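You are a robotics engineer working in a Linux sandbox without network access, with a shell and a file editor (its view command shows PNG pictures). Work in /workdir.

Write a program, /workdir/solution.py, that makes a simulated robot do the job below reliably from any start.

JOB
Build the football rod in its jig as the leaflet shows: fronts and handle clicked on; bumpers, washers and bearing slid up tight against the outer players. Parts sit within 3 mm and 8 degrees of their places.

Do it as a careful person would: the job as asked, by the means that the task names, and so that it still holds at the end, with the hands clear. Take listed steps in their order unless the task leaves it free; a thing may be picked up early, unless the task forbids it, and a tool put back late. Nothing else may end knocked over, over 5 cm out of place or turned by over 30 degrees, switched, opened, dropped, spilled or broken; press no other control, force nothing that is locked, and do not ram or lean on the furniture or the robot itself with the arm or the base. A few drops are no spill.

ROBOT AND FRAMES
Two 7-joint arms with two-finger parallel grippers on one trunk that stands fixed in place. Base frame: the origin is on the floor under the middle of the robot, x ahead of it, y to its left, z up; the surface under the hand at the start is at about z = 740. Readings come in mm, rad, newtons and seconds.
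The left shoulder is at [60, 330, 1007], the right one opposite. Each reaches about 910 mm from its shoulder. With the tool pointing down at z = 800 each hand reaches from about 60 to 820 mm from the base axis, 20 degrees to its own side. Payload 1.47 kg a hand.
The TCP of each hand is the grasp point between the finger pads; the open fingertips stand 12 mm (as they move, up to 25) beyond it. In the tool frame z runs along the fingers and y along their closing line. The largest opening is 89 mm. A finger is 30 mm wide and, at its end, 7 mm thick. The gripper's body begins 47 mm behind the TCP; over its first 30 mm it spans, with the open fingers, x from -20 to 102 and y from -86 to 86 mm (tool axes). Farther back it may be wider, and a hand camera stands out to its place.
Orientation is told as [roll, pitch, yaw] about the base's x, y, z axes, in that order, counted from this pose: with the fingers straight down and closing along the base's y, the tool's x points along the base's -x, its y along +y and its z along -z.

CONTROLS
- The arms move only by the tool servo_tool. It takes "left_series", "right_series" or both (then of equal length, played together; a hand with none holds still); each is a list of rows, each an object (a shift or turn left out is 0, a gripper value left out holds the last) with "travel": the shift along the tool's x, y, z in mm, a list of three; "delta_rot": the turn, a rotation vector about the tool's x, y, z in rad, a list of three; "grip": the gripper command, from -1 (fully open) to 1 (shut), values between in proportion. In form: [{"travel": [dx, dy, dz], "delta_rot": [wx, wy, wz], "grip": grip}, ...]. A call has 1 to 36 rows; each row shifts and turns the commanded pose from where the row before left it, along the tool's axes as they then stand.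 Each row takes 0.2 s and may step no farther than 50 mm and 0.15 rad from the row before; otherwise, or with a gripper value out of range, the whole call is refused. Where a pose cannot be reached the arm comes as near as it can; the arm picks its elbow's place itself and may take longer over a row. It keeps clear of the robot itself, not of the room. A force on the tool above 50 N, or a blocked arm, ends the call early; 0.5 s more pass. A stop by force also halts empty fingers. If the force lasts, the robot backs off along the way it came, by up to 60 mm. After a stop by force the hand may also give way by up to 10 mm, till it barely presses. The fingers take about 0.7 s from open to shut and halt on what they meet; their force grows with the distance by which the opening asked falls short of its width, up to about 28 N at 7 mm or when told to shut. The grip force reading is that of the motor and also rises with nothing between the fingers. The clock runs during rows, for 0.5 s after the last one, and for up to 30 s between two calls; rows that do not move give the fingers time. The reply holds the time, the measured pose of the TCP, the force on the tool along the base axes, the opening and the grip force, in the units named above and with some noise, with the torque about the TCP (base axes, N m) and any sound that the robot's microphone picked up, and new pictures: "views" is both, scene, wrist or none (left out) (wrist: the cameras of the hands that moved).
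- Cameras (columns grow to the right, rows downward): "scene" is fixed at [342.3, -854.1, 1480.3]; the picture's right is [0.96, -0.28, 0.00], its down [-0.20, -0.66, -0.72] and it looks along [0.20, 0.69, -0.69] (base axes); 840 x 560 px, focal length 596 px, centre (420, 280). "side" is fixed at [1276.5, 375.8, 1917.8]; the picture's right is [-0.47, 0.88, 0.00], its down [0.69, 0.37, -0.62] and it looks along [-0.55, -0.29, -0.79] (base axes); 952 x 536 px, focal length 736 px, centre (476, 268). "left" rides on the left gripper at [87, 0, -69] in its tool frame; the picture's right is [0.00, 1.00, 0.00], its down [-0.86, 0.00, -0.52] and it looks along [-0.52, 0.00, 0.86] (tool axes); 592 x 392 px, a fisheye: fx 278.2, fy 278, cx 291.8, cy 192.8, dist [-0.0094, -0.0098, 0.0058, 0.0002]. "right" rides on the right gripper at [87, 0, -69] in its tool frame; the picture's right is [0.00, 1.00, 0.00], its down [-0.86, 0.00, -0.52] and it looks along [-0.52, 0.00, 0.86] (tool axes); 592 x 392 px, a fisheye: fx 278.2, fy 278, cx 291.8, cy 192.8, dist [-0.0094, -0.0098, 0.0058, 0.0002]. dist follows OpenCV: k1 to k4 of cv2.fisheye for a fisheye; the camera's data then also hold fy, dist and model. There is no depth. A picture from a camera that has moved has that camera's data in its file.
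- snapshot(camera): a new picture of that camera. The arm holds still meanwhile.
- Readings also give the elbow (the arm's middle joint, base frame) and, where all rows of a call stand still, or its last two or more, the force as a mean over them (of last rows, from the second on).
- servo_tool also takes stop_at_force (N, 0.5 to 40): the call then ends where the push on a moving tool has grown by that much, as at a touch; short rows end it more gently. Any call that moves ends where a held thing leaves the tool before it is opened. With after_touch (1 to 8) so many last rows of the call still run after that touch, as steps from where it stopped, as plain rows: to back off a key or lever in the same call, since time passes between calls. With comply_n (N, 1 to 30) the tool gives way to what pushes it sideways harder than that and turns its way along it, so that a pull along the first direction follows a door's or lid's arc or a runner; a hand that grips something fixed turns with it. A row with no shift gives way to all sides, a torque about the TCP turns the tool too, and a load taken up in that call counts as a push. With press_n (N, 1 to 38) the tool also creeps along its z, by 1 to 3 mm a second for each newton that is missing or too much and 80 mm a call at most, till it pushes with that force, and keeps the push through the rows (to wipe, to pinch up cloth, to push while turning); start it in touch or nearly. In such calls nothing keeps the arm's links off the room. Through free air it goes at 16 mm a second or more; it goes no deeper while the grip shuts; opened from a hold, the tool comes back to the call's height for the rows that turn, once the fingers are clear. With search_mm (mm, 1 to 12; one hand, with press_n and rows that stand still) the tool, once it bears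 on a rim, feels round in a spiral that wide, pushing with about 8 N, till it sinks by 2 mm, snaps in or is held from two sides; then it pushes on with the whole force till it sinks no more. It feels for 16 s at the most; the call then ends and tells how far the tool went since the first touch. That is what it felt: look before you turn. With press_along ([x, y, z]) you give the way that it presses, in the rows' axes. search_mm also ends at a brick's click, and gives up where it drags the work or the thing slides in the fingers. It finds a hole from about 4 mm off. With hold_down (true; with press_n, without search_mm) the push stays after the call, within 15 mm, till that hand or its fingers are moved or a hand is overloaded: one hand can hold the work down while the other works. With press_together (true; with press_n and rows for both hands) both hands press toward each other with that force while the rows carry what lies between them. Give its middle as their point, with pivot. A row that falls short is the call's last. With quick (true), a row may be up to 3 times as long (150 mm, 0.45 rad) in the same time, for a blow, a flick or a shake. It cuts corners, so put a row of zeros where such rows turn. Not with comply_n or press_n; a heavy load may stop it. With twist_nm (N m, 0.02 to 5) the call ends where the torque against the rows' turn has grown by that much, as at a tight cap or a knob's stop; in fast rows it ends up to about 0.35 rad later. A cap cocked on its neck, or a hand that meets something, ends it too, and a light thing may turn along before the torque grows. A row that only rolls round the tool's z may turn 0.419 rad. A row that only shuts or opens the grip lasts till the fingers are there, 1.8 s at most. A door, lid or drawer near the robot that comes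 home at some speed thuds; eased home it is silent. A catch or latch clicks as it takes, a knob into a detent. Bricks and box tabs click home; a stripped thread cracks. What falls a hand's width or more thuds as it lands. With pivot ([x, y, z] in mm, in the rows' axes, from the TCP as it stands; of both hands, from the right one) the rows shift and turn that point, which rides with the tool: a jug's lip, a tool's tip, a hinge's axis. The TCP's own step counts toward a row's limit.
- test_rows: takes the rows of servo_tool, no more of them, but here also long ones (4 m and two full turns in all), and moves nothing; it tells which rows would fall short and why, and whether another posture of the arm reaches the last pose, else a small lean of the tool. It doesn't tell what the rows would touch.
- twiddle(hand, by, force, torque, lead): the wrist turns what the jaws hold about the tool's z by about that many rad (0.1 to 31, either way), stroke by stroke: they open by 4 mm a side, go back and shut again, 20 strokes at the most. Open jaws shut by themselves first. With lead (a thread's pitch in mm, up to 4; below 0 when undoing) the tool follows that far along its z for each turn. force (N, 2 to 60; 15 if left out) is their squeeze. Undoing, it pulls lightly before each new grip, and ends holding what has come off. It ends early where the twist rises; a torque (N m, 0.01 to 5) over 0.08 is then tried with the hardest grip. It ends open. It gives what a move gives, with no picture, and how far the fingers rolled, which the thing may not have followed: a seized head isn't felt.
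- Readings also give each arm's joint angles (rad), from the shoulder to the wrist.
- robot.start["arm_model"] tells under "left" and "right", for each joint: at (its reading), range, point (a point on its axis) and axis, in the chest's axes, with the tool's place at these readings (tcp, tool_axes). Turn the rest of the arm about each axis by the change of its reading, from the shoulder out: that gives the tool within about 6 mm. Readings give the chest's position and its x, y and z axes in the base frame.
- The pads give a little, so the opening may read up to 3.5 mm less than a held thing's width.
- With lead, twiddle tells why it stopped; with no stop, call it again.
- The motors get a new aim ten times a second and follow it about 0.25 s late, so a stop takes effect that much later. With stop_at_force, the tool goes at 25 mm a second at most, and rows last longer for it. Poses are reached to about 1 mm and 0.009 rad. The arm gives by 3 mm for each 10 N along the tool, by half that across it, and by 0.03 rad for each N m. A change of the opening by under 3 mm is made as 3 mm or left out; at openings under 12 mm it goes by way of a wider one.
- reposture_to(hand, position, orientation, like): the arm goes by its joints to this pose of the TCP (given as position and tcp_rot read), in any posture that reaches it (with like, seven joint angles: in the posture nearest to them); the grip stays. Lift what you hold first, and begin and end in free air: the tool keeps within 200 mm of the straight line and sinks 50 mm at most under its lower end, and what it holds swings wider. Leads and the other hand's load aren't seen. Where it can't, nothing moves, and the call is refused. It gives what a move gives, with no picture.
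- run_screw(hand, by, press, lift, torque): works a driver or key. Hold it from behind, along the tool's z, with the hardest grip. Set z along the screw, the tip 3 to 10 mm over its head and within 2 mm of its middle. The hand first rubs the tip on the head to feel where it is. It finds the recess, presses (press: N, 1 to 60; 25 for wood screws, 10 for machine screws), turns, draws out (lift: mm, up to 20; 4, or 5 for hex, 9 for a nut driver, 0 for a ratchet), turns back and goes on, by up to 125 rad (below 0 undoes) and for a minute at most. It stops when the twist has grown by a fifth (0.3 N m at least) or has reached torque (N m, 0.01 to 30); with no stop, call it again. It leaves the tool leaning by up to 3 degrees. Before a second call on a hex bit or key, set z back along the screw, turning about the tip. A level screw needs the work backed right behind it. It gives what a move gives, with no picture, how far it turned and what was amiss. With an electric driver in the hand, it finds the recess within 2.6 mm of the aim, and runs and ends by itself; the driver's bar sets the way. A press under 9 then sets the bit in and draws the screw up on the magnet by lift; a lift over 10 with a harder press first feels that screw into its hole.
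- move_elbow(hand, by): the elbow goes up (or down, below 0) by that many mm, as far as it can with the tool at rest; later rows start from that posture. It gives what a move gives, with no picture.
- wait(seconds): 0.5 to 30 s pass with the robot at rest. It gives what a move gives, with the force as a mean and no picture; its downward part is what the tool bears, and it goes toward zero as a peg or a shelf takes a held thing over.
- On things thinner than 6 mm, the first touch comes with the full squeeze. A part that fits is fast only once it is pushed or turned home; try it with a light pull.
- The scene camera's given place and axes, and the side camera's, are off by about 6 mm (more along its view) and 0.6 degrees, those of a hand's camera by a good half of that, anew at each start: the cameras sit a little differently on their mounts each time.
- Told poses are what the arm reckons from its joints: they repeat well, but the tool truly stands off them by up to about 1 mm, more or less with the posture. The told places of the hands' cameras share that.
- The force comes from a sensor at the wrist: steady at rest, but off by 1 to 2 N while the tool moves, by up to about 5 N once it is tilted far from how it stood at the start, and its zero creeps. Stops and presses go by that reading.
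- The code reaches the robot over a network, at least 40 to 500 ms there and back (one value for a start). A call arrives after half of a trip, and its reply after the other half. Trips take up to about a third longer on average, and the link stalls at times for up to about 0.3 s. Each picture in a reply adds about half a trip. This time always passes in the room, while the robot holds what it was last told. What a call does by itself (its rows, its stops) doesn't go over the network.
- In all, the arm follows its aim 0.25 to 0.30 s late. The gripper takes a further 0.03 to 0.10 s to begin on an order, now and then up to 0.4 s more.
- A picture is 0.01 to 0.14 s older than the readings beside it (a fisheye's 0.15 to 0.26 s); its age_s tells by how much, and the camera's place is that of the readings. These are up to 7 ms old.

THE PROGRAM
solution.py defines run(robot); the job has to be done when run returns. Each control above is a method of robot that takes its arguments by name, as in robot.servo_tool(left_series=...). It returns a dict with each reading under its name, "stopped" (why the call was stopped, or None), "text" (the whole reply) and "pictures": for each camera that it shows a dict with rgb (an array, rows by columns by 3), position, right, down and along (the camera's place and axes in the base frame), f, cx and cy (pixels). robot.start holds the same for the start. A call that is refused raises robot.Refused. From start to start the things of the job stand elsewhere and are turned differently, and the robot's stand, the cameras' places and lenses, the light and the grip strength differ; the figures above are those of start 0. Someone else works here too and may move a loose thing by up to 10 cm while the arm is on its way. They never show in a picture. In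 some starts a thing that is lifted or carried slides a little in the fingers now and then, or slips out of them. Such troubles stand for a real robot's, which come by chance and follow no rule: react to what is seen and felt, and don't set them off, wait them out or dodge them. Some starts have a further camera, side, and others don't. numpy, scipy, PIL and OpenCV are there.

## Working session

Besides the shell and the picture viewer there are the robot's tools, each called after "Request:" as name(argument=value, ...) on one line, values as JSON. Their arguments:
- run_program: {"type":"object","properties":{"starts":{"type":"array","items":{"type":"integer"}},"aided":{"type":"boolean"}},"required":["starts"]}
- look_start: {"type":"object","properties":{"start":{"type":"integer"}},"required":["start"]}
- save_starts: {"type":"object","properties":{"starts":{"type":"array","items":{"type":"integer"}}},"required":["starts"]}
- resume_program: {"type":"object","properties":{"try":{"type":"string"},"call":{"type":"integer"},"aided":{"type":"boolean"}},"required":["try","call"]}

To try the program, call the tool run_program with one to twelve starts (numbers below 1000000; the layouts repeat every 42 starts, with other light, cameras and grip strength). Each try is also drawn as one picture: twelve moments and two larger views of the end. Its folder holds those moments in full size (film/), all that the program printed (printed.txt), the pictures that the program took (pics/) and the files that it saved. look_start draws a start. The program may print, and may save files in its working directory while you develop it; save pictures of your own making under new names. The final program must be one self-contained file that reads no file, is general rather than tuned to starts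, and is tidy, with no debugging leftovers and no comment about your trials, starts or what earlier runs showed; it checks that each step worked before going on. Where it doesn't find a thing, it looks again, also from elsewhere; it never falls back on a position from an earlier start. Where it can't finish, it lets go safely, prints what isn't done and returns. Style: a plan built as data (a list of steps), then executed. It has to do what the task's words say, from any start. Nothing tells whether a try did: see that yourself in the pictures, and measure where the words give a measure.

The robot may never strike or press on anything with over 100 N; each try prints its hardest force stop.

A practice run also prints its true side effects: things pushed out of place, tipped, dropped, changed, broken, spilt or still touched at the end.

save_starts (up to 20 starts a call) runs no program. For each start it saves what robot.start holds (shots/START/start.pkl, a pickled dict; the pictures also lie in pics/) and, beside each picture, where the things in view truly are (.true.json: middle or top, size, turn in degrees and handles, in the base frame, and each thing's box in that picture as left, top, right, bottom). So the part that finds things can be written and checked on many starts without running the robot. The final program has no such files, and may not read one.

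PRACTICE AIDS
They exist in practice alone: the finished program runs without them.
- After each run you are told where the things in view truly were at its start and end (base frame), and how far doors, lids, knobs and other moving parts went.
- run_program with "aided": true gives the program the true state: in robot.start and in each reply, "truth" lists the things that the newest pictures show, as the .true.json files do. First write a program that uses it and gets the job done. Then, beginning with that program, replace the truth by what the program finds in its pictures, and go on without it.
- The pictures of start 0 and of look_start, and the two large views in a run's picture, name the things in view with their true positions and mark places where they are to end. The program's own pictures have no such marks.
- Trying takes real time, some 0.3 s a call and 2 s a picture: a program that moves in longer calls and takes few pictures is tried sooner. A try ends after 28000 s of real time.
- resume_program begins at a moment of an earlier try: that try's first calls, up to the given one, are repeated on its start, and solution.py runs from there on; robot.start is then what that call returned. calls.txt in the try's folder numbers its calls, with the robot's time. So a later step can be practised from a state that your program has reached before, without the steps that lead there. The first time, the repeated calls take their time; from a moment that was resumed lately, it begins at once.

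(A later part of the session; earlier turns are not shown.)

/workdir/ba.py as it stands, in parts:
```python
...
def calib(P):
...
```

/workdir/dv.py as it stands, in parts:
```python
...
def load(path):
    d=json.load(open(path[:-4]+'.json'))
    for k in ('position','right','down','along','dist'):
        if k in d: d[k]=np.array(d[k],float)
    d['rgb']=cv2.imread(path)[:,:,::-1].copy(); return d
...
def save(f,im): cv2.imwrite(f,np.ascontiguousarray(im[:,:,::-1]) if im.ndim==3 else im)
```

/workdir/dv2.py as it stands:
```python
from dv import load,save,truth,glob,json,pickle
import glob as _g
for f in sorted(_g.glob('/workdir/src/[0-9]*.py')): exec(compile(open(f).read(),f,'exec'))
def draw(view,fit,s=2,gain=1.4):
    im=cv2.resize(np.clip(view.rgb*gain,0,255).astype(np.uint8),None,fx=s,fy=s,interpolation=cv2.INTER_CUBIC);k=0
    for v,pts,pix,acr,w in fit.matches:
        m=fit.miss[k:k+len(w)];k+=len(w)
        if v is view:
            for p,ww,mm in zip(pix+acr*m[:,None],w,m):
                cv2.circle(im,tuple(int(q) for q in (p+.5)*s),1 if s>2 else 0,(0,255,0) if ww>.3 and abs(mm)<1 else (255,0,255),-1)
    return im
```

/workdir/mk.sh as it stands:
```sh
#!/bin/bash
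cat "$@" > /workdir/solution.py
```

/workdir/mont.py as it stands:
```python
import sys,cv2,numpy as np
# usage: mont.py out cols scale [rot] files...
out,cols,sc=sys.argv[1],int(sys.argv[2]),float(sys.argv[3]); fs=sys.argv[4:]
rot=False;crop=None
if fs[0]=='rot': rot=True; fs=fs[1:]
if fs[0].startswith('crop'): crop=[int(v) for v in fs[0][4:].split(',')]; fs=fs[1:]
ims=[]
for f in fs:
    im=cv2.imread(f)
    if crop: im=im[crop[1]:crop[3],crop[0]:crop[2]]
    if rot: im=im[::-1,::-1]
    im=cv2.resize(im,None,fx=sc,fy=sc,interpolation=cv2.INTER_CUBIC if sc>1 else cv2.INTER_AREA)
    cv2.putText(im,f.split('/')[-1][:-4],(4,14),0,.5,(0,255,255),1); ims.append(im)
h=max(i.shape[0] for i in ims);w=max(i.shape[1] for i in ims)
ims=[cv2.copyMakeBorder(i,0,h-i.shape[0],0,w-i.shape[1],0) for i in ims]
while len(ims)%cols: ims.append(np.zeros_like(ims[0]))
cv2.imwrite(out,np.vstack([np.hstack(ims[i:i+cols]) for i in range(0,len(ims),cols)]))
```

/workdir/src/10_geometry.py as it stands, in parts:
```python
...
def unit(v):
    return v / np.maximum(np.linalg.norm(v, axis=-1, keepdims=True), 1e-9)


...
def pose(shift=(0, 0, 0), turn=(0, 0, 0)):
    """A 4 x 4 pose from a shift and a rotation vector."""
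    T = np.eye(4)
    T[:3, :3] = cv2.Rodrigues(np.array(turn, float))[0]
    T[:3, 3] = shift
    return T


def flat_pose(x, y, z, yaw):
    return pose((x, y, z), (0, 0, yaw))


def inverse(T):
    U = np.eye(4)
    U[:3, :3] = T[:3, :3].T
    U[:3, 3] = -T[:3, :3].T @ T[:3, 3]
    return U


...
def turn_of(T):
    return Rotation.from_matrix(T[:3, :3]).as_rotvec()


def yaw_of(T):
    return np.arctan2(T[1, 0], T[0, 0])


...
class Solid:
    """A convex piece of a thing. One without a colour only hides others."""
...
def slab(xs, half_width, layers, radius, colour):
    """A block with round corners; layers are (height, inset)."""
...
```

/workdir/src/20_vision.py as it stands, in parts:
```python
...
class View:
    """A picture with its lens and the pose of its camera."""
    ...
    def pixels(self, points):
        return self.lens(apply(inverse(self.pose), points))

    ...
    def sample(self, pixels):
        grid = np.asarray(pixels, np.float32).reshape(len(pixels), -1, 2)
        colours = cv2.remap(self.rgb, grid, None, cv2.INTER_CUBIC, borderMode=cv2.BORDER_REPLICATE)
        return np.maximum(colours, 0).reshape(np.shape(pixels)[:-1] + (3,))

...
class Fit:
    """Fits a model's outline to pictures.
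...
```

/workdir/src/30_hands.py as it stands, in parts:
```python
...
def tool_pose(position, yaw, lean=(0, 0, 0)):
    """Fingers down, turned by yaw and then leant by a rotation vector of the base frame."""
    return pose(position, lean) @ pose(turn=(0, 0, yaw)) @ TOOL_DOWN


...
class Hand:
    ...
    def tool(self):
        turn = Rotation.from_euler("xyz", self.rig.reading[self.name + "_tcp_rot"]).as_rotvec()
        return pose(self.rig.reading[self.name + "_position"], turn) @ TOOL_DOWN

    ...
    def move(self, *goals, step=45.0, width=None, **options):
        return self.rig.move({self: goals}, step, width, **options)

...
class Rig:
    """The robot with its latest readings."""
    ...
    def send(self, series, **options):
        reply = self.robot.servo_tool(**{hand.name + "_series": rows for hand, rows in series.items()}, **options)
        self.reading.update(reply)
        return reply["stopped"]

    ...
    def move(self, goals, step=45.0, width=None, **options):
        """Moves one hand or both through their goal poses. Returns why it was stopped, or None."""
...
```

```bash
cd /workdir; P=runs/006_start0/pics; sed -n 14,42p runs/006_start0/printed.txt | cut -c1-150; python3 mont.py tmp/a.png 4 .8 $(ls $P/*.png | grep -v 000_)
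```

```text
   [48s] r n=8  p=[516.4, -340.8, 846.8] yaw=2.564 lean=[-0.002  0.001] w=52.1 g=0.1 F=[0.3, -0.2, 0.1] q7=0.461 
   [50s] r n=3  p=[517.4, -341.0, 797.1] yaw=2.564 lean=[-0.002  0.001] w=52.1 g=0.0 F=[0.4, -0.1, -0.3] q7=0.377 
   [51s] r n=1  p=[517.4, -341.0, 797.1] yaw=2.564 lean=[-0.002  0.001] w=52.1 g=0.1 F=[0.3, -0.2, -0.4] q7=0.377 
   [52s] r n=1  p=[516.1, -341.6, 796.9] yaw=2.564 lean=[-0.002  0.001] w=52.1 g=0.0 F=[0.1, -0.2, -0.3] q7=0.377 
   [53s] r n=1  p=[517.0, -341.2, 796.0] yaw=2.564 lean=[-0.002  0.001] w=52.1 g=0.1 F=[0.0, 0.3, -0.1] q7=0.375 
   [54s] r n=2  p=[517.0, -341.9, 766.7] yaw=2.564 lean=[-0.002  0.001] w=52.1 g=0.0 F=[0.0, 0.0, -0.1] q7=0.323 
   [55s] r n=1  p=[517.1, -340.7, 766.9] yaw=2.564 lean=[-0.002  0.001] w=52.1 g=0.1 F=[0.0, -0.1, 0.0] q7=0.325 
   [57s] r n=1  p=[517.2, -341.0, 766.4] yaw=2.571 lean=[ 0.004 -0.   ] w=34.0 g=27.4 F=[0.0, -0.2, -0.2] q7=0.311 
   [59s] r n=5  p=[515.8, -341.6, 856.5] yaw=2.571 lean=[ 0.004 -0.   ] w=34.0 g=28.0 F=[0.1, -0.2, -0.4] q7=0.464 
   [61s] r n=5  p=[531.2, -199.7, 848.8] yaw=-3.140 lean=[0.002 0.   ] w=34.0 g=28.1 F=[0.2, -0.3, -0.5] q7=0.18 
   [62s] r n=2  p=[531.2, -199.5, 822.9] yaw=3.141 lean=[ 0.002 -0.   ] w=34.0 g=27.4 F=[0.2, -0.2, -0.1] q7=0.159 
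   [65s] r n=9 {'stop_at_force': 4} p=[531.8, -199.6, 808.3] yaw=3.141 lean=[ 0.001 -0.   ] w=34.0 g=27.3 F=[0.2, 0.1, 0.4] q7=0.129 ["stopped in row 
   [66s] r n=1  p=[531.0, -199.4, 808.4] yaw=3.141 lean=[ 0.001 -0.   ] w=46.5 g=0.0 F=[0.2, -0.2, 0.1] q7=0.131 
   [67s] r n=2  p=[530.2, -199.6, 858.9] yaw=3.141 lean=[ 0.001 -0.002] w=46.5 g=0.0 F=[0.0, -0.1, -0.1] q7=0.182 
[('player back', [746.0, -385.0, 747.0], 106.0, 0), ('player back', [532.0, -200.0, 789.0], -90.0, 0), ('player back', [548.0, -515.0, 747.0], 50.0, 0
   [72s] r n=19  p=[548.4, -514.0, 847.1] yaw=-0.689 lean=[-0.003 -0.   ] w=52.5 g=0.1 F=[0.4, 0.3, -0.1] q7=-2.915 
   [73s] r n=3  p=[548.7, -515.4, 796.8] yaw=-0.693 lean=[-0.006 -0.001] w=52.5 g=0.0 F=[0.3, 0.1, 0.2] q7=-2.941 
   [74s] r n=1  p=[548.8, -514.9, 797.0] yaw=-0.702 lean=[ 0.004 -0.003] w=52.5 g=0.1 F=[0.5, -0.2, 0.1] q7=-2.943 
   [75s] r n=1  p=[547.4, -514.6, 797.1] yaw=-0.702 lean=[ 0.004 -0.003] w=52.5 g=0.0 F=[0.1, -0.2, -0.1] q7=-2.943 
   [76s] r n=1  p=[547.7, -514.6, 796.0] yaw=-0.691 lean=[-0.005 -0.001] w=52.5 g=0.1 F=[0.1, -0.4, 0.1] q7=-2.941 
   [77s] r n=1  p=[547.8, -515.4, 797.0] yaw=-0.702 lean=[ 0.004 -0.003] w=52.5 g=0.0 F=[0.3, -0.5, 0.1] q7=-2.943 
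   [78s] r n=1  p=[547.7, -515.2, 795.8] yaw=-0.701 lean=[-0.002  0.008] w=52.5 g=0.1 F=[0.2, -0.5, 0.1] q7=-2.93 
   [79s] r n=2  p=[549.5, -517.8, 774.1] yaw=-0.705 lean=[-0.01  -0.004] w=54.1 g=3.6 F=[-3.7, -1.8, 12.2] q7=-2.939 
   [80s] r n=1  p=[548.7, -514.8, 766.2] yaw=-0.698 lean=[-0.007 -0.003] w=54.8 g=2.3 F=[-0.8, -1.8, 6.5] q7=-2.95 
   [81s] r n=1  p=[547.8, -513.9, 763.7] yaw=-0.696 lean=[0.006 0.002] w=54.5 g=1.4 F=[-0.4, -1.0, 3.7] q7=-2.962 
   [82s] r n=1  p=[547.6, -513.8, 764.8] yaw=-0.695 lean=[0.007 0.002] w=54.1 g=0.3 F=[0.8, 0.0, 2.5] q7=-2.964 
   [83s] r n=1  p=[547.5, -514.4, 765.4] yaw=-0.695 lean=[0.007 0.003] w=54.1 g=0.1 F=[0.5, 0.4, 2.3] q7=-2.965 
   [84s] r n=1  p=[548.1, -514.4, 767.1] yaw=-0.695 lean=[-0.002  0.004] w=53.5 g=0.3 F=[0.6, 0.6, 2.7] q7=-2.953 
   [89s] r n=1  p=[548.1, -515.8, 768.4] yaw=-0.698 lean=[-0.    -0.006] w=20.1 g=22.7 F=[0.4, -1.0, 4.8] q7=-2.958 
```

View /workdir/tmp/a.png

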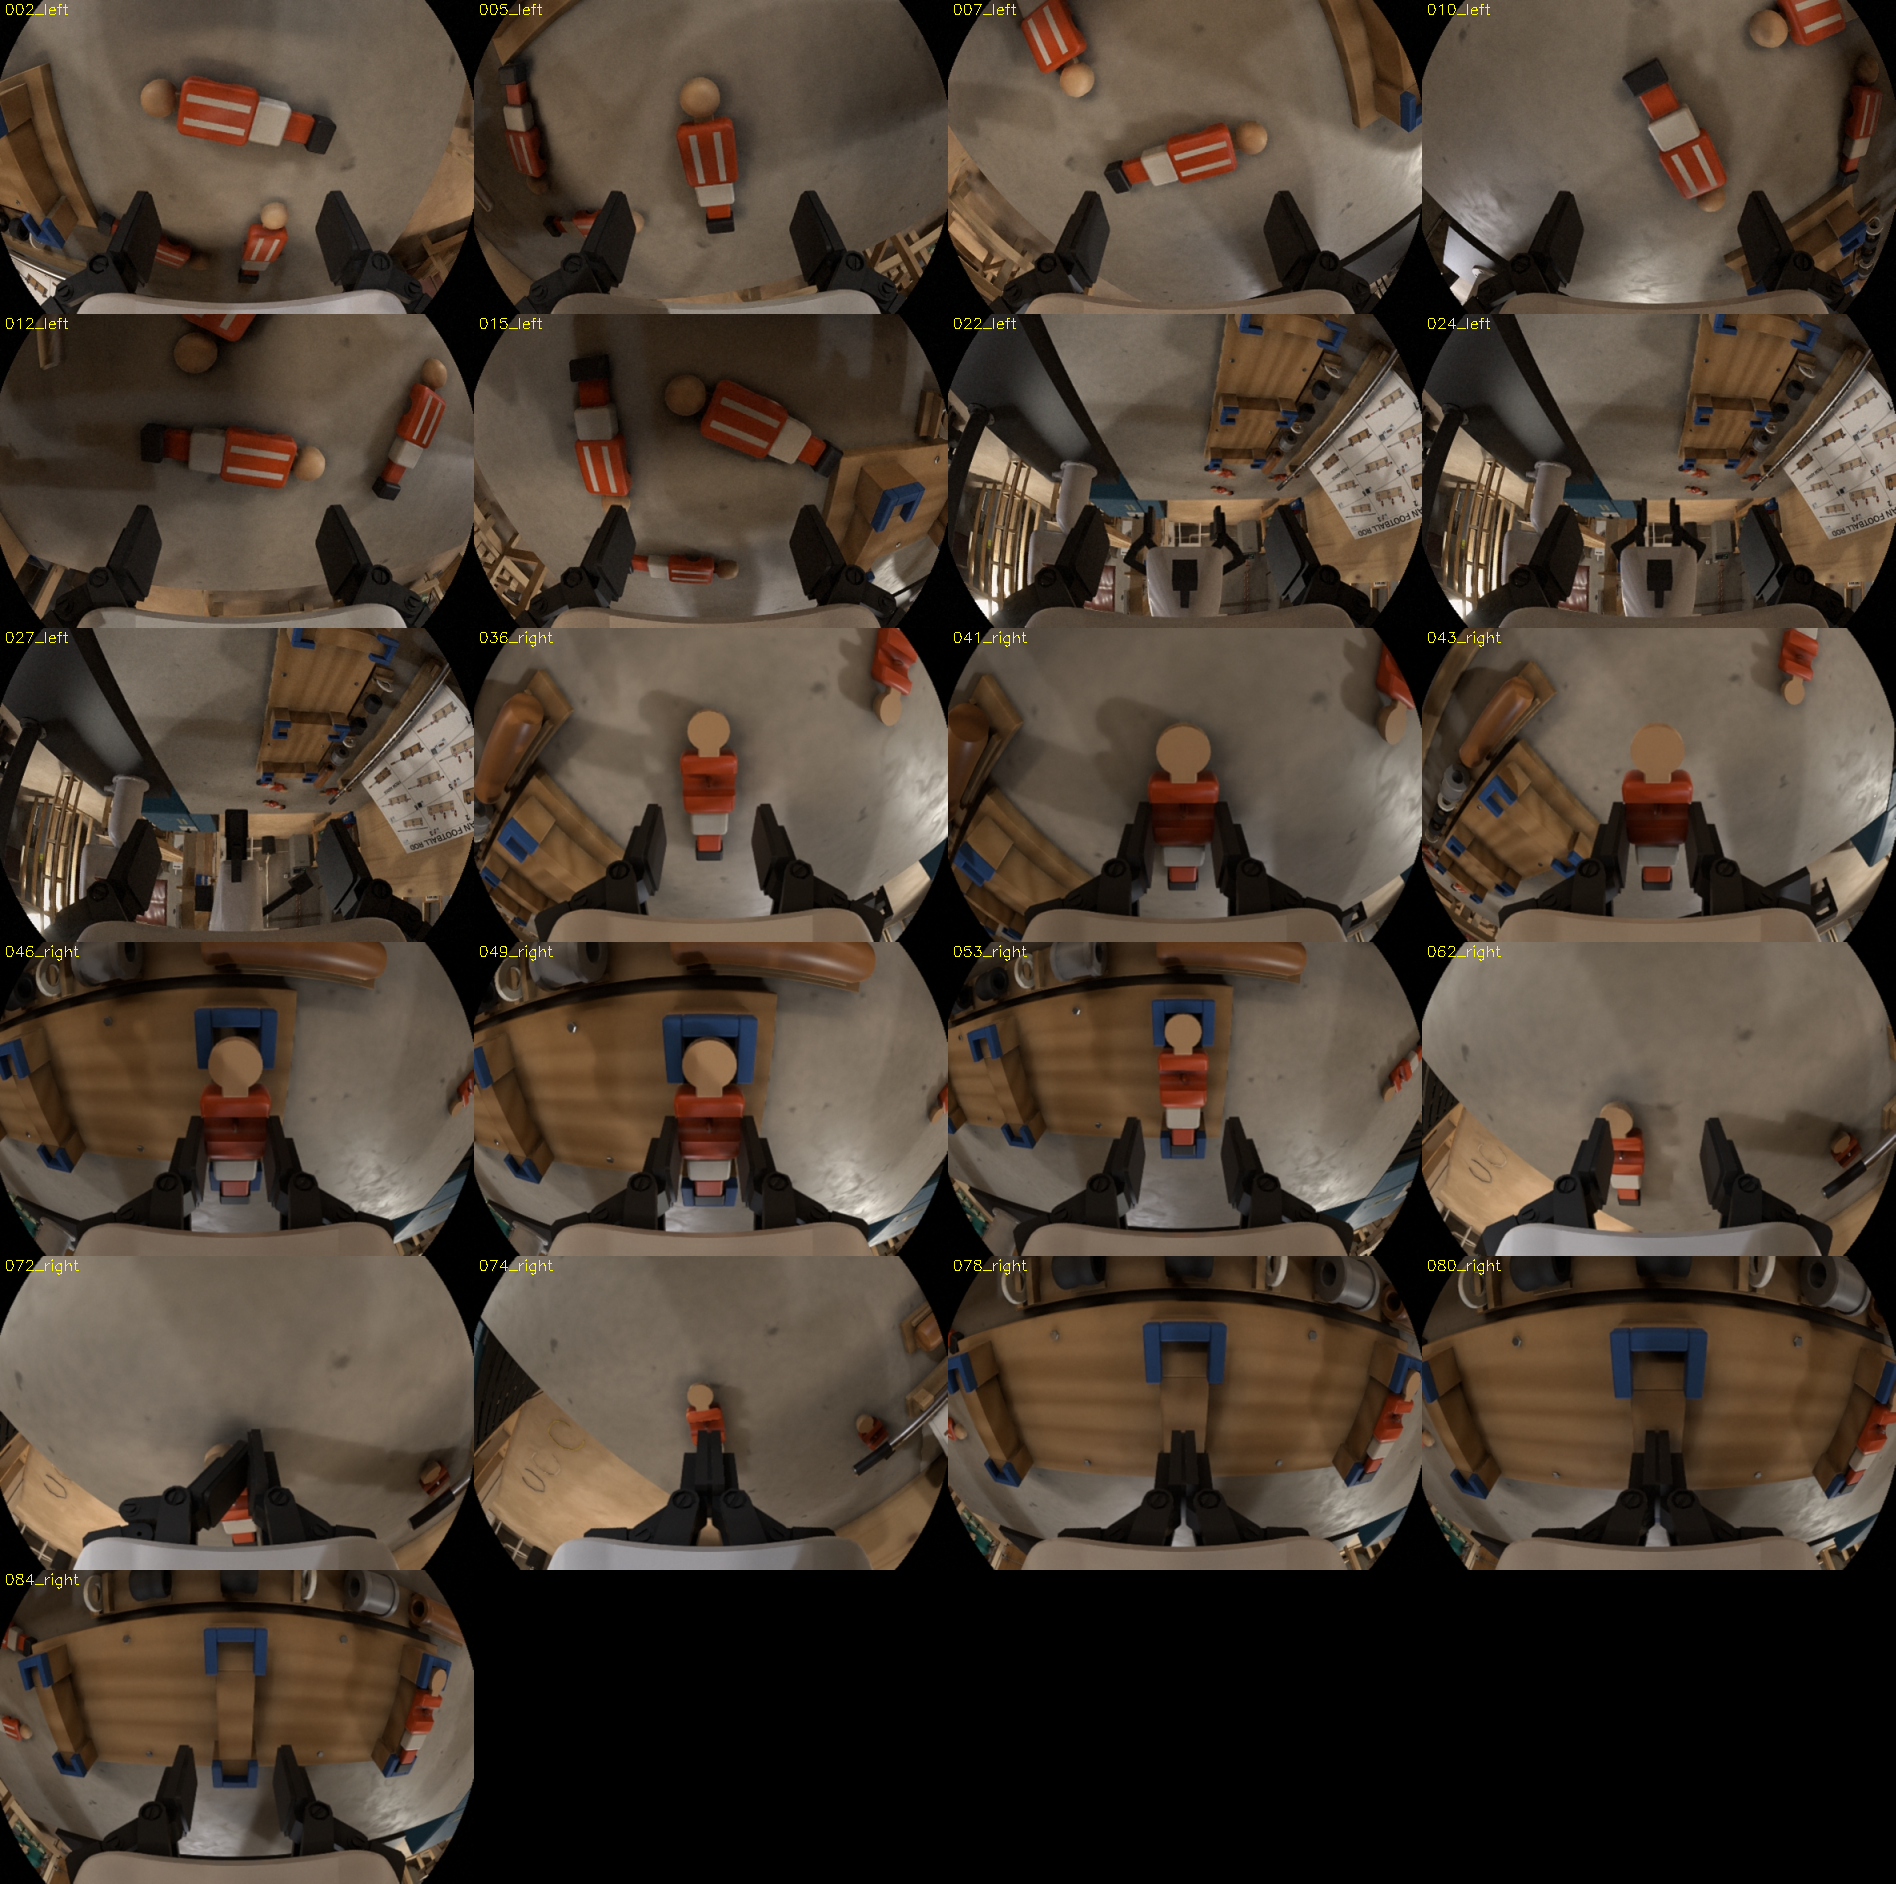

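```bash
cd /workdir; cat > t2.py <<'E'
def run(robot):
    rig=Rig(robot);L,R=rig.hands
    R.move(tool_pose((450,-300,900),-1.57))
    rng=np.random.default_rng(0)
    C=R.tool.copy();out=[]
    def go(rows,tag,**o):
        nonlocal C
        for r in rows: C=C@pose(r[:3],r[3:])
        rig.send({R:[{'travel':list(map(float,r[:3])),'delta_rot':list(map(float,r[3:]))} for r in rows]},**o)
        E=inverse(C)@R.tool;print(tag,np.round(np.sum(rows,0)[:3],1),E[:3,3].round(2),(1000*turn_of(E)).round(0))
    z=np.zeros(6)
    for tag,n,d in (('one5',1,5),('one2',1,2),('one20',1,20),('five2',5,2),('one.7',1,.7)):
        for i in range(8):
            v=np.r_[unit(rng.normal(size=3))*d,0,0,0];go([v]*n,tag)
    for i in range(8):
        v=np.r_[unit(rng.normal(size=3))*5,0,0,0];go([v,z,z,z],'zeros')
    for i in range(8):
        v=np.r_[0,0,4*(-1)**i,0,0,0];go([v],'z4')
    for i in range(8):
        v=np.r_[0,0,2*(-1)**i,0,0,0];go([v]*4,'guard',stop_at_force=5)
    for i in range(8):
        v=np.r_[unit(rng.normal(size=3))*5,unit(rng.normal(size=3))*.03];go([v],'rot')
    for i in range(12):
        go([np.r_[0,0,0,0,0,.002]],'yaw.002')
E
./mk.sh src/*.py t2.py
```

```text
(no output)
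```

Request:
run_program(starts=[1], aided=true)

```text
start 1: the program ran to its end; ended at 89 s after 85 calls; force stops 0; side effects: none; picture: runs/007_start1/film.png
truly, at the start (base frame, mm): player back middle [659.0, -424.0, 747.0], turned 19.0 degrees; player back middle [516.0, -483.0, 747.0], turned 46.0 degrees; player back middle [472.0, -366.0, 747.0], turned -111.0 degrees; football rod middle [739.0, -96.0, 772.0], turned 179.0 degrees; rod washer middle [645.0, 147.0, 764.0], turned -179.0 degrees; rod bumper middle [646.0, 97.0, 763.0], turned -179.0 degrees; rod bumper middle [647.0, 32.0, 763.0], turned -179.0 degrees; rod washer middle [648.0, -18.0, 764.0], turned -179.0 degrees; rod bearing middle [649.0, -73.0, 767.0], turned -179.0 degrees; player front middle [628.0, 291.0, 747.0], turned 156.0 degrees; player front middle [414.0, 258.0, 747.0], turned -20.0 degrees; player front middle [592.0, 469.0, 747.0], turned -20.0 degrees; rod handle middle [651.0, -188.0, 764.0], turned -179.0 degrees; fittings rack middle [648.0, -43.0, 749.0], turned -89.0 degrees
truly, at the end (base frame, mm): player back middle [659.0, -424.0, 747.0], turned 19.0 degrees; player back middle [516.0, -483.0, 747.0], turned 46.0 degrees; player back middle [472.0, -366.0, 747.0], turned -111.0 degrees; football rod middle [739.0, -96.0, 772.0], turned 179.0 degrees; rod washer middle [645.0, 147.0, 764.0], turned -179.0 degrees; rod bumper middle [646.0, 97.0, 763.0], turned -179.0 degrees; rod bumper middle [647.0, 32.0, 763.0], turned -179.0 degrees; rod washer middle [648.0, -18.0, 764.0], turned -179.0 degrees; rod bearing middle [649.0, -73.0, 767.0], turned -179.0 degrees; player front middle [628.0, 291.0, 747.0], turned 156.0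 degrees; player front middle [414.0, 258.0, 747.0], turned -20.0 degrees; player front middle [592.0, 469.0, 747.0], turned -20.0 degrees; rod handle middle [651.0, -188.0, 764.0], turned -179.0 degrees; fittings rack middle [648.0, -43.0, 749.0], turned -89.0 degrees; rod rest middle [739.0, -96.0, 756.0], turned -91.0 degrees
0.1 -0.2] [-0.35 -0.35 -0.61] [ 0.  0. -2.]
one.7 [ 0.3 -0.2  0.6] [-0.57 -0.13 -0.4 ] [ 0.  0. -2.]
one.7 [ 0.3 -0.3  0.6] [-0.04 -0.73 -0.76] [ 0.  0. -2.]
one.7 [0.3 0.4 0.5] [-0.36 -0.8  -0.27] [ 0.  0. -2.]
zeros [3.4 3.6 0.3] [ 0.24 -0.55 -0.39] [ 0.  0. -2.]
zeros [-4.4 -0.4 -2.4] [-0.68 -0.83 -0.23] [ 0.  0. -2.]
zeros [-4.6  0.8 -1.8] [-0.4   0.25 -0.69] [ 0.  0. -2.]
zeros [-3.5 -3.5  0.9] [-0.44 -0.65 -0.7 ] [ 0.  0. -2.]
zeros [ 1.3  4.8 -0.1] [-0.05 -0.38 -0.34] [ 0.  0. -2.]
zeros [2.5 3.4 2.7] [-0.24 -0.54 -0.08] [ 0.  0. -2.]
zeros [-4.4  2.3  0.6] [-0.14 -0.12 -0.61] [ 0.  0. -2.]
zeros [3.1 2.7 2.8] [-0.55 -0.36 -0.41] [ 0.  0. -2.]
z4 [0 0 4] [-0.75 -0.26 -0.71] [ 0.  0. -2.]
z4 [ 0  0 -4] [-0.55 -0.76 -0.62] [ 0.  0. -2.]
z4 [0 0 4] [-0.55 -0.26 -0.21] [ 0.  0. -2.]
z4 [ 0  0 -4] [-0.55 -0.46 -0.51] [ 0.  0. -2.]
z4 [0 0 4] [-0.55 -0.47  0.29] [ 0.  0. -2.]
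z4 [ 0  0 -4] [-0.75 -0.66 -0.72] [ 0.  0. -2.]
z4 [0 0 4] [-0.65 -0.36 -0.31] [ 0.  0. -2.]
z4 [ 0  0 -4] [-0.75 -0.56 -0.42] [ 0.  0. -2.]
guard [0 0 8] [-0.85 -0.17 -0.31] [ 0.  0. -2.]
guard [ 0  0 -8] [-0.85 -0.46 -0.61] [ 0.  0. -2.]
guard [0 0 8] [-0.45 -0.17 -0.91] [ 0.  0. -2.]
guard [ 0  0 -8] [-0.25 -0.46 -0.41] [ 0.  0. -2.]
guard [0 0 8] [-0.45  0.03 -0.41] [ 0.  0. -2.]
guard [ 0  0 -8] [-0.05 -0.56 -0.62] [ 0.  0. -2.]
guard [0 0 8] [-0.65 -0.07 -0.71] [ 0.  0. -2.]
guard [ 0  0 -8] [-0.35 -0.56 -0.92] [ 0.  0. -2.]
rot [ 0.8 -0.9 -4.8] [-0.68 -0.21 -0.46] [ 7.  2. -0.]
rot [-1.6  0.5 -4.7] [-0.74  0.06 -0.01] [ 3. -1.  0.]
rot [ 1.2 -0.4 -4.8] [-0.55 -0.21 -0.53] [ 6.  0. -2.]
rot [-1.4 -0.6  4.8] [-0.89 -0.23 -0.79] [ 7. -0. -2.]
rot [3.8 2.1 2.5] [-0.75  0.08 -0.31] [-2. -4. -4.]
rot [ 1.9 -0.5 -4.6] [-0.37 -0.    0.  ] [ 1.  1. -1.]
rot [-0.8 -4.2  2.5] [-0.6  -0.02 -0.7 ] [ 1. -0. -3.]
rot [-1.6  4.6  1.2] [-0.24 -0.17 -0.56] [-2. -1. -5.]
yaw.002 [0. 0. 0.] [-0.33 -0.38 -0.46] [-2. -1. -7.]
yaw.002 [0. 0. 0.] [-0.33 -0.28 -0.46] [-0. -2.  2.]
yaw.002 [0. 0. 0.] [-0.33 -0.28 -0.46] [-0. -1. -2.]
yaw.002 [0. 0. 0.] [-0.33 -0.28 -0.46] [-0. -1. -4.]
yaw.002 [0. 0. 0.] [-0.33 -0.28 -0.46] [-0. -1. -6.]
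yaw.002 [0. 0. 0.] [-0.33 -0.27 -0.46] [-0. -1. -8.]
yaw.002 [0. 0. 0.] [-0.33 -0.27 -0.46] [-1. -2. -2.]
yaw.002 [0. 0. 0.] [-0.33 -0.27 -0.46] [-1. -2. -4.]
yaw.002 [0. 0. 0.] [-0.33 -0.27 -0.46] [-1. -2. -6.]
yaw.002 [0. 0. 0.] [-0.33 -0.27 -0.46] [-1. -2. -8.]
yaw.002 [0. 0. 0.] [-0.33 -0.27 -0.46] [-1. -2. -1.]
yaw.002 [0. 0. 0.] [-0.33 -0.27 -0.46] [-1. -2. -3.]
```

```bash
cd /workdir; head -42 runs/007*/printed.txt
```

```text
one5 [ 0.9 -1.   4.8] [ 0.06  0.28 -0.31] [ 0.  0. -2.]
one5 [ 0.8 -4.1  2.8] [ 0.55  0.27 -0.48] [0. 0. 0.]
one5 [ 3.7  2.7 -2. ] [ 0.25  0.28 -0.57] [ 0.  0. -2.]
one5 [-4.5 -2.2  0.1] [ 0.63  0.29 -1.02] [-1.  2. -2.]
one5 [-4.4 -0.4 -2.4] [ 0.22  0.61 -0.77] [ 0.  0. -2.]
one5 [-3.8 -2.8 -1.6] [ 0.31  0.33 -0.94] [ 0.  0. -2.]
one5 [ 1.8  4.6 -0.6] [ 0.09  0.21 -0.86] [0. 0. 0.]
one5 [ 4.4 -2.1  1.1] [-0.29  0.44 -0.59] [ 0.  0. -2.]
one2 [ 1.5  0.2 -1.3] [-0.13  0.38 -0.42] [ 0.  0. -2.]
one2 [-1.8 -0.9  0.4] [-0.18  0.75 -0.74] [ 0.  0. -2.]
one2 [-1.9 -0.4 -0.3] [ 0.56  0.75 -0.74] [ 0.  0. -2.]
one2 [1.6 0.6 1. ] [ 0.57  0.42 -0.88] [ 0.  0. -2.]
one2 [-1.3 -0.3  1.5] [ 0.14  0.47 -1.21] [ 0.  0. -2.]
one2 [ 1.2 -1.   1.2] [ 0.43  0.38 -0.53] [ 0.  0. -2.]
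one2 [1.7 1.  0.3] [ 0.23  0.79 -0.46] [ 0.  0. -2.]
one2 [-0.3  1.2  1.6] [ 0.28 -0.29 -1.16] [ 0.  0. -2.]
one20 [16.  11.6  3.2] [ 0.33  0.86 -1.19] [-0. -2. -2.]
one20 [-17.6  -0.1   9.5] [ 0.81  0.2  -0.84] [ 0.  0. -2.]
one20 [-18.2   5.6   6.1] [-0.17  0.81 -1.51] [ 0.  2. -2.]
one20 [  9.1 -15.5  -8.7] [ 0.39 -0.34 -0.76] [-1.  0. -2.]
one20 [ -4.1 -10.9  16.2] [ 0.47  0.35 -0.73] [-1. -0. -0.]
one20 [-15.3  10.1  -8. ] [ 0.35  0.13 -0.84] [-0.  2.  0.]
one20 [14.7 12.2  5.9] [-0.23  0.88 -1.59] [0. 0. 0.]
one20 [-19.1   0.5   5.9] [ 0.17  0.61 -0.81] [ 0.  0. -2.]
five2 [ 4.6 -2.8  8.4] [ 0.24  0.35 -1.21] [ 0.  0. -2.]
five2 [-7.6 -3.8  5.3] [-0.2   0.12 -1.17] [0. 0. 0.]
five2 [ 0.2 10.   0.9] [-0.15 -0.04 -0.69] [0. 0. 0.]
five2 [-4.8 -2.9 -8.3] [-0.74 -0.25 -1.21] [-1. -0. -0.]
five2 [-8.3  4.1  3.8] [-0.33 -0.35 -0.78] [ 0.  0. -2.]
five2 [ 5.7 -3.3  7.5] [-0.47 -0.63 -0.77] [ 0.  0. -2.]
five2 [-1.7  9.5 -2.6] [-0.23 -0.52 -0.64] [ 0.  0. -2.]
five2 [-5.7  1.9  8. ] [-0.34 -0.07 -0.42] [ 0.  0. -2.]
one.7 [ 0.1 -0.3 -0.6] [-0.41  0.01 -0.78] [ 0.  0. -2.]
one.7 [-0.5  0.2  0.4] [-0.26 -0.99 -0.17] [ 0.  0. -2.]
one.7 [-0.1 -0.5  0.4] [-0.08 -0.45 -0.71] [ 0.  0. -2.]
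one.7 [-0.6 -0.3  0.3] [ 0.48 -0.13 -0.98] [ 0.  0. -2.]
one.7 [-0.7  0.1 -0.2] [-0.35 -0.35 -0.61] [ 0.  0. -2.]
one.7 [ 0.3 -0.2  0.6] [-0.57 -0.13 -0.4 ] [ 0.  0. -2.]
one.7 [ 0.3 -0.3  0.6] [-0.04 -0.73 -0.76] [ 0.  0. -2.]
one.7 [0.3 0.4 0.5] [-0.36 -0.8  -0.27] [ 0.  0. -2.]
zeros [3.4 3.6 0.3] [ 0.24 -0.55 -0.39] [ 0.  0. -2.]
zeros [-4.4 -0.4 -2.4] [-0.68 -0.83 -0.23] [ 0.  0. -2.]
```

```bash
cd /workdir; cat > m5.py <<'E'
from dv2 import *
import ba
def player(g,front):
    # z from the parting face
    sg=1 if front else -1; z0=0 if front else 14
    def sl(xs,hw,h,r,rt,col):
        lay=[(0,0)]+[(h-rt+rt*np.sin(a),rt*(1-np.cos(a))) for a in (0,.6,1.1,np.pi/2)]
        return slab(xs,hw,[(z0+sg*z,i) for z,i in lay],r,col)
    S=[sl((g['x0'],g['x1']),g['wf'],g['hf'],1.5,1.5,'black'),sl((g['x1']-2,g['x2']+2),g['wl'],g['hl'],1.5,1.5,'orange'),sl((g['x2'],g['x3']+1),g['ws'],g['hs'],2,2,'white'),
       sl((g['x3'],g['x4']),g['wt'],g['ht'],g['rt'],g['rt'],'orange')]
    pts=[(g['xh']+g['rh']*np.cos(e)*np.cos(a),g['rh']*np.cos(e)*np.sin(a),z0+sg*g['hh']*np.sin(e)) for e in np.linspace(0,np.pi/2,6) for a in np.arange(24)*np.pi/12]
    S.append(Solid(np.array(pts),'tan'));S.append(sl((g['x4']-1,40),6,6,1,1,'tan'))
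    return S
g0=dict(x0=-60,x1=-47,x2=-30,x3=-10,x4=32,xh=47.5,rh=11.5,hh=11.5,wf=10,hf=13,wl=8.5,hl=8,ws=12,hs=11,wt=16,ht=14,rt=4)
def opt(V,g,front,P,skip=('x4',)):
    def go(g,radii):
        f=Fit(V,player(g,front),lambda x,v:inverse(v.pose)@P@flat_pose(*x),[3,3,.1,.03],radii)
        w=np.concatenate([m[4] for m in f.matches]);return f,np.sum(w*np.minimum(f.miss**2,2))/w.sum()
    f,c=go(g,(8,5,3,2));P=P@flat_pose(*f.x);print(c,f.agreement,f.x)
    for it in range(4):
        for k in g:
            if k in skip: continue
            cs=[go({**g,k:g[k]+d},(3,))[1] for d in (-.5,0,.5)]
            d=.5*(cs[0]-cs[2])/2/max(cs[0]+cs[2]-2*cs[1],1e-4);g[k]=round(float(g[k]+np.clip(d,-.8,.8)),1)
        f,c=go(g,(3,2));P=P@flat_pose(*f.x)
    print(g,c,f.agreement,P[:3,3],np.degrees(yaw_of(P)));return f
D='runs/006_start0/pics/'
e=ba.calib([load(D+f'{n:03d}_left.png') for n in (2,5,7,10,12,15,22)]+[load('shots/0/pics/000_left.png')]);np.save('tmp/M0l.npy',pose(e[:3],e[3:]))
V=[View(load(D+f'{n:03d}_left.png'),pose(e[:3],e[3:])) for n in (2,5,7,10)]
f=opt(V,dict(g0),True,flat_pose(501,346,740,np.radians(257)))
ims=[draw(v,f,3)[150:750,500:1300] for v in V[:2]]
M=np.load('tmp/M0r.npy')
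V=[View(load(p),M) for p in ('runs/004_start0/pics/034_right.png',D+'036_right.png','runs/005_start0/pics/076_right.png','runs/005_start0/pics/086_right.png','runs/005_start0/pics/101_right.png','runs/004_start0/pics/019_right.png')]
f=opt(V,dict(g0),False,flat_pose(517,-341,740,np.radians(-33)))
ims+=[draw(V[0],f,3)[100:700,500:1300],draw(V[1],f,3)[330:930,500:1300]]
save('tmp/a.png',np.vstack([np.hstack(ims[:2]),np.hstack(ims[2:])]))
# gripper outline
ims=[]
Ml=pose(e[:3],e[3:])
for n,yaw,off in ((22,-1.57,15),(24,-1.57,15),(27,-3.14,0)):
    v=View(load(D+f'{n:03d}_left.png'),Ml)
    A,B=np.meshgrid(np.arange(-110,110,.4),np.arange(-110,40,.4))
    im=np.clip(v.sample(v.pixels(np.stack([400+A,np.full_like(A,-40+off),950-B],-1)))*1.6,0,255).astype(np.uint8)
    im[::25,::3]=(255,255,0);im[::3,::25]=(255,255,0);im[275,:]=(255,0,0);im[:,275]=(255,0,0);ims.append(im)
save('tmp/b.png',np.hstack(ims))
E
python3 m5.py
```

```text
1039 40.94296443549146 41.22048486239753 0.15495668912415783 [-2.63  1.16  2.25] [ 0.068 -0.16   0.003]
0.8967067017741699 0.437862950058072 [1.02707504e+00 9.53078366e-01 5.87758858e-02 6.76992664e-04]
{'x0': -61.0, 'x1': -47.7, 'x2': -30.2, 'x3': -10.3, 'x4': 32, 'xh': 46.1, 'rh': 11.9, 'hh': 8.9, 'wf': 10.8, 'hf': 12.6, 'wl': 8.7, 'hl': 6.7, 'ws': 12.8, 'hs': 11.3, 'wt': 16.9, 'ht': 14.2, 'rt': 4.3} 0.35588984152589276 0.7790432801822323 [501.37617844 344.25134432 740.65826873] -102.7772547239944
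0.7339509119902632 0.6049250535331906 [-0.45757511  0.60422269 -0.1157044   0.00262703]
{'x0': -60.7, 'x1': -47.6, 'x2': -26.8, 'x3': -11.0, 'x4': 32, 'xh': 47.2, 'rh': 11.6, 'hh': 10.0, 'wf': 10.5, 'hf': 13.7, 'wl': 9.2, 'hl': 7.2, 'ws': 13.2, 'hs': 11.2, 'wt': 16.5, 'ht': 15.4, 'rt': 6.1} 0.4021634708434562 0.7365079365079366 [ 517.36165366 -340.66143435  739.32214775] -32.62688497849566
```

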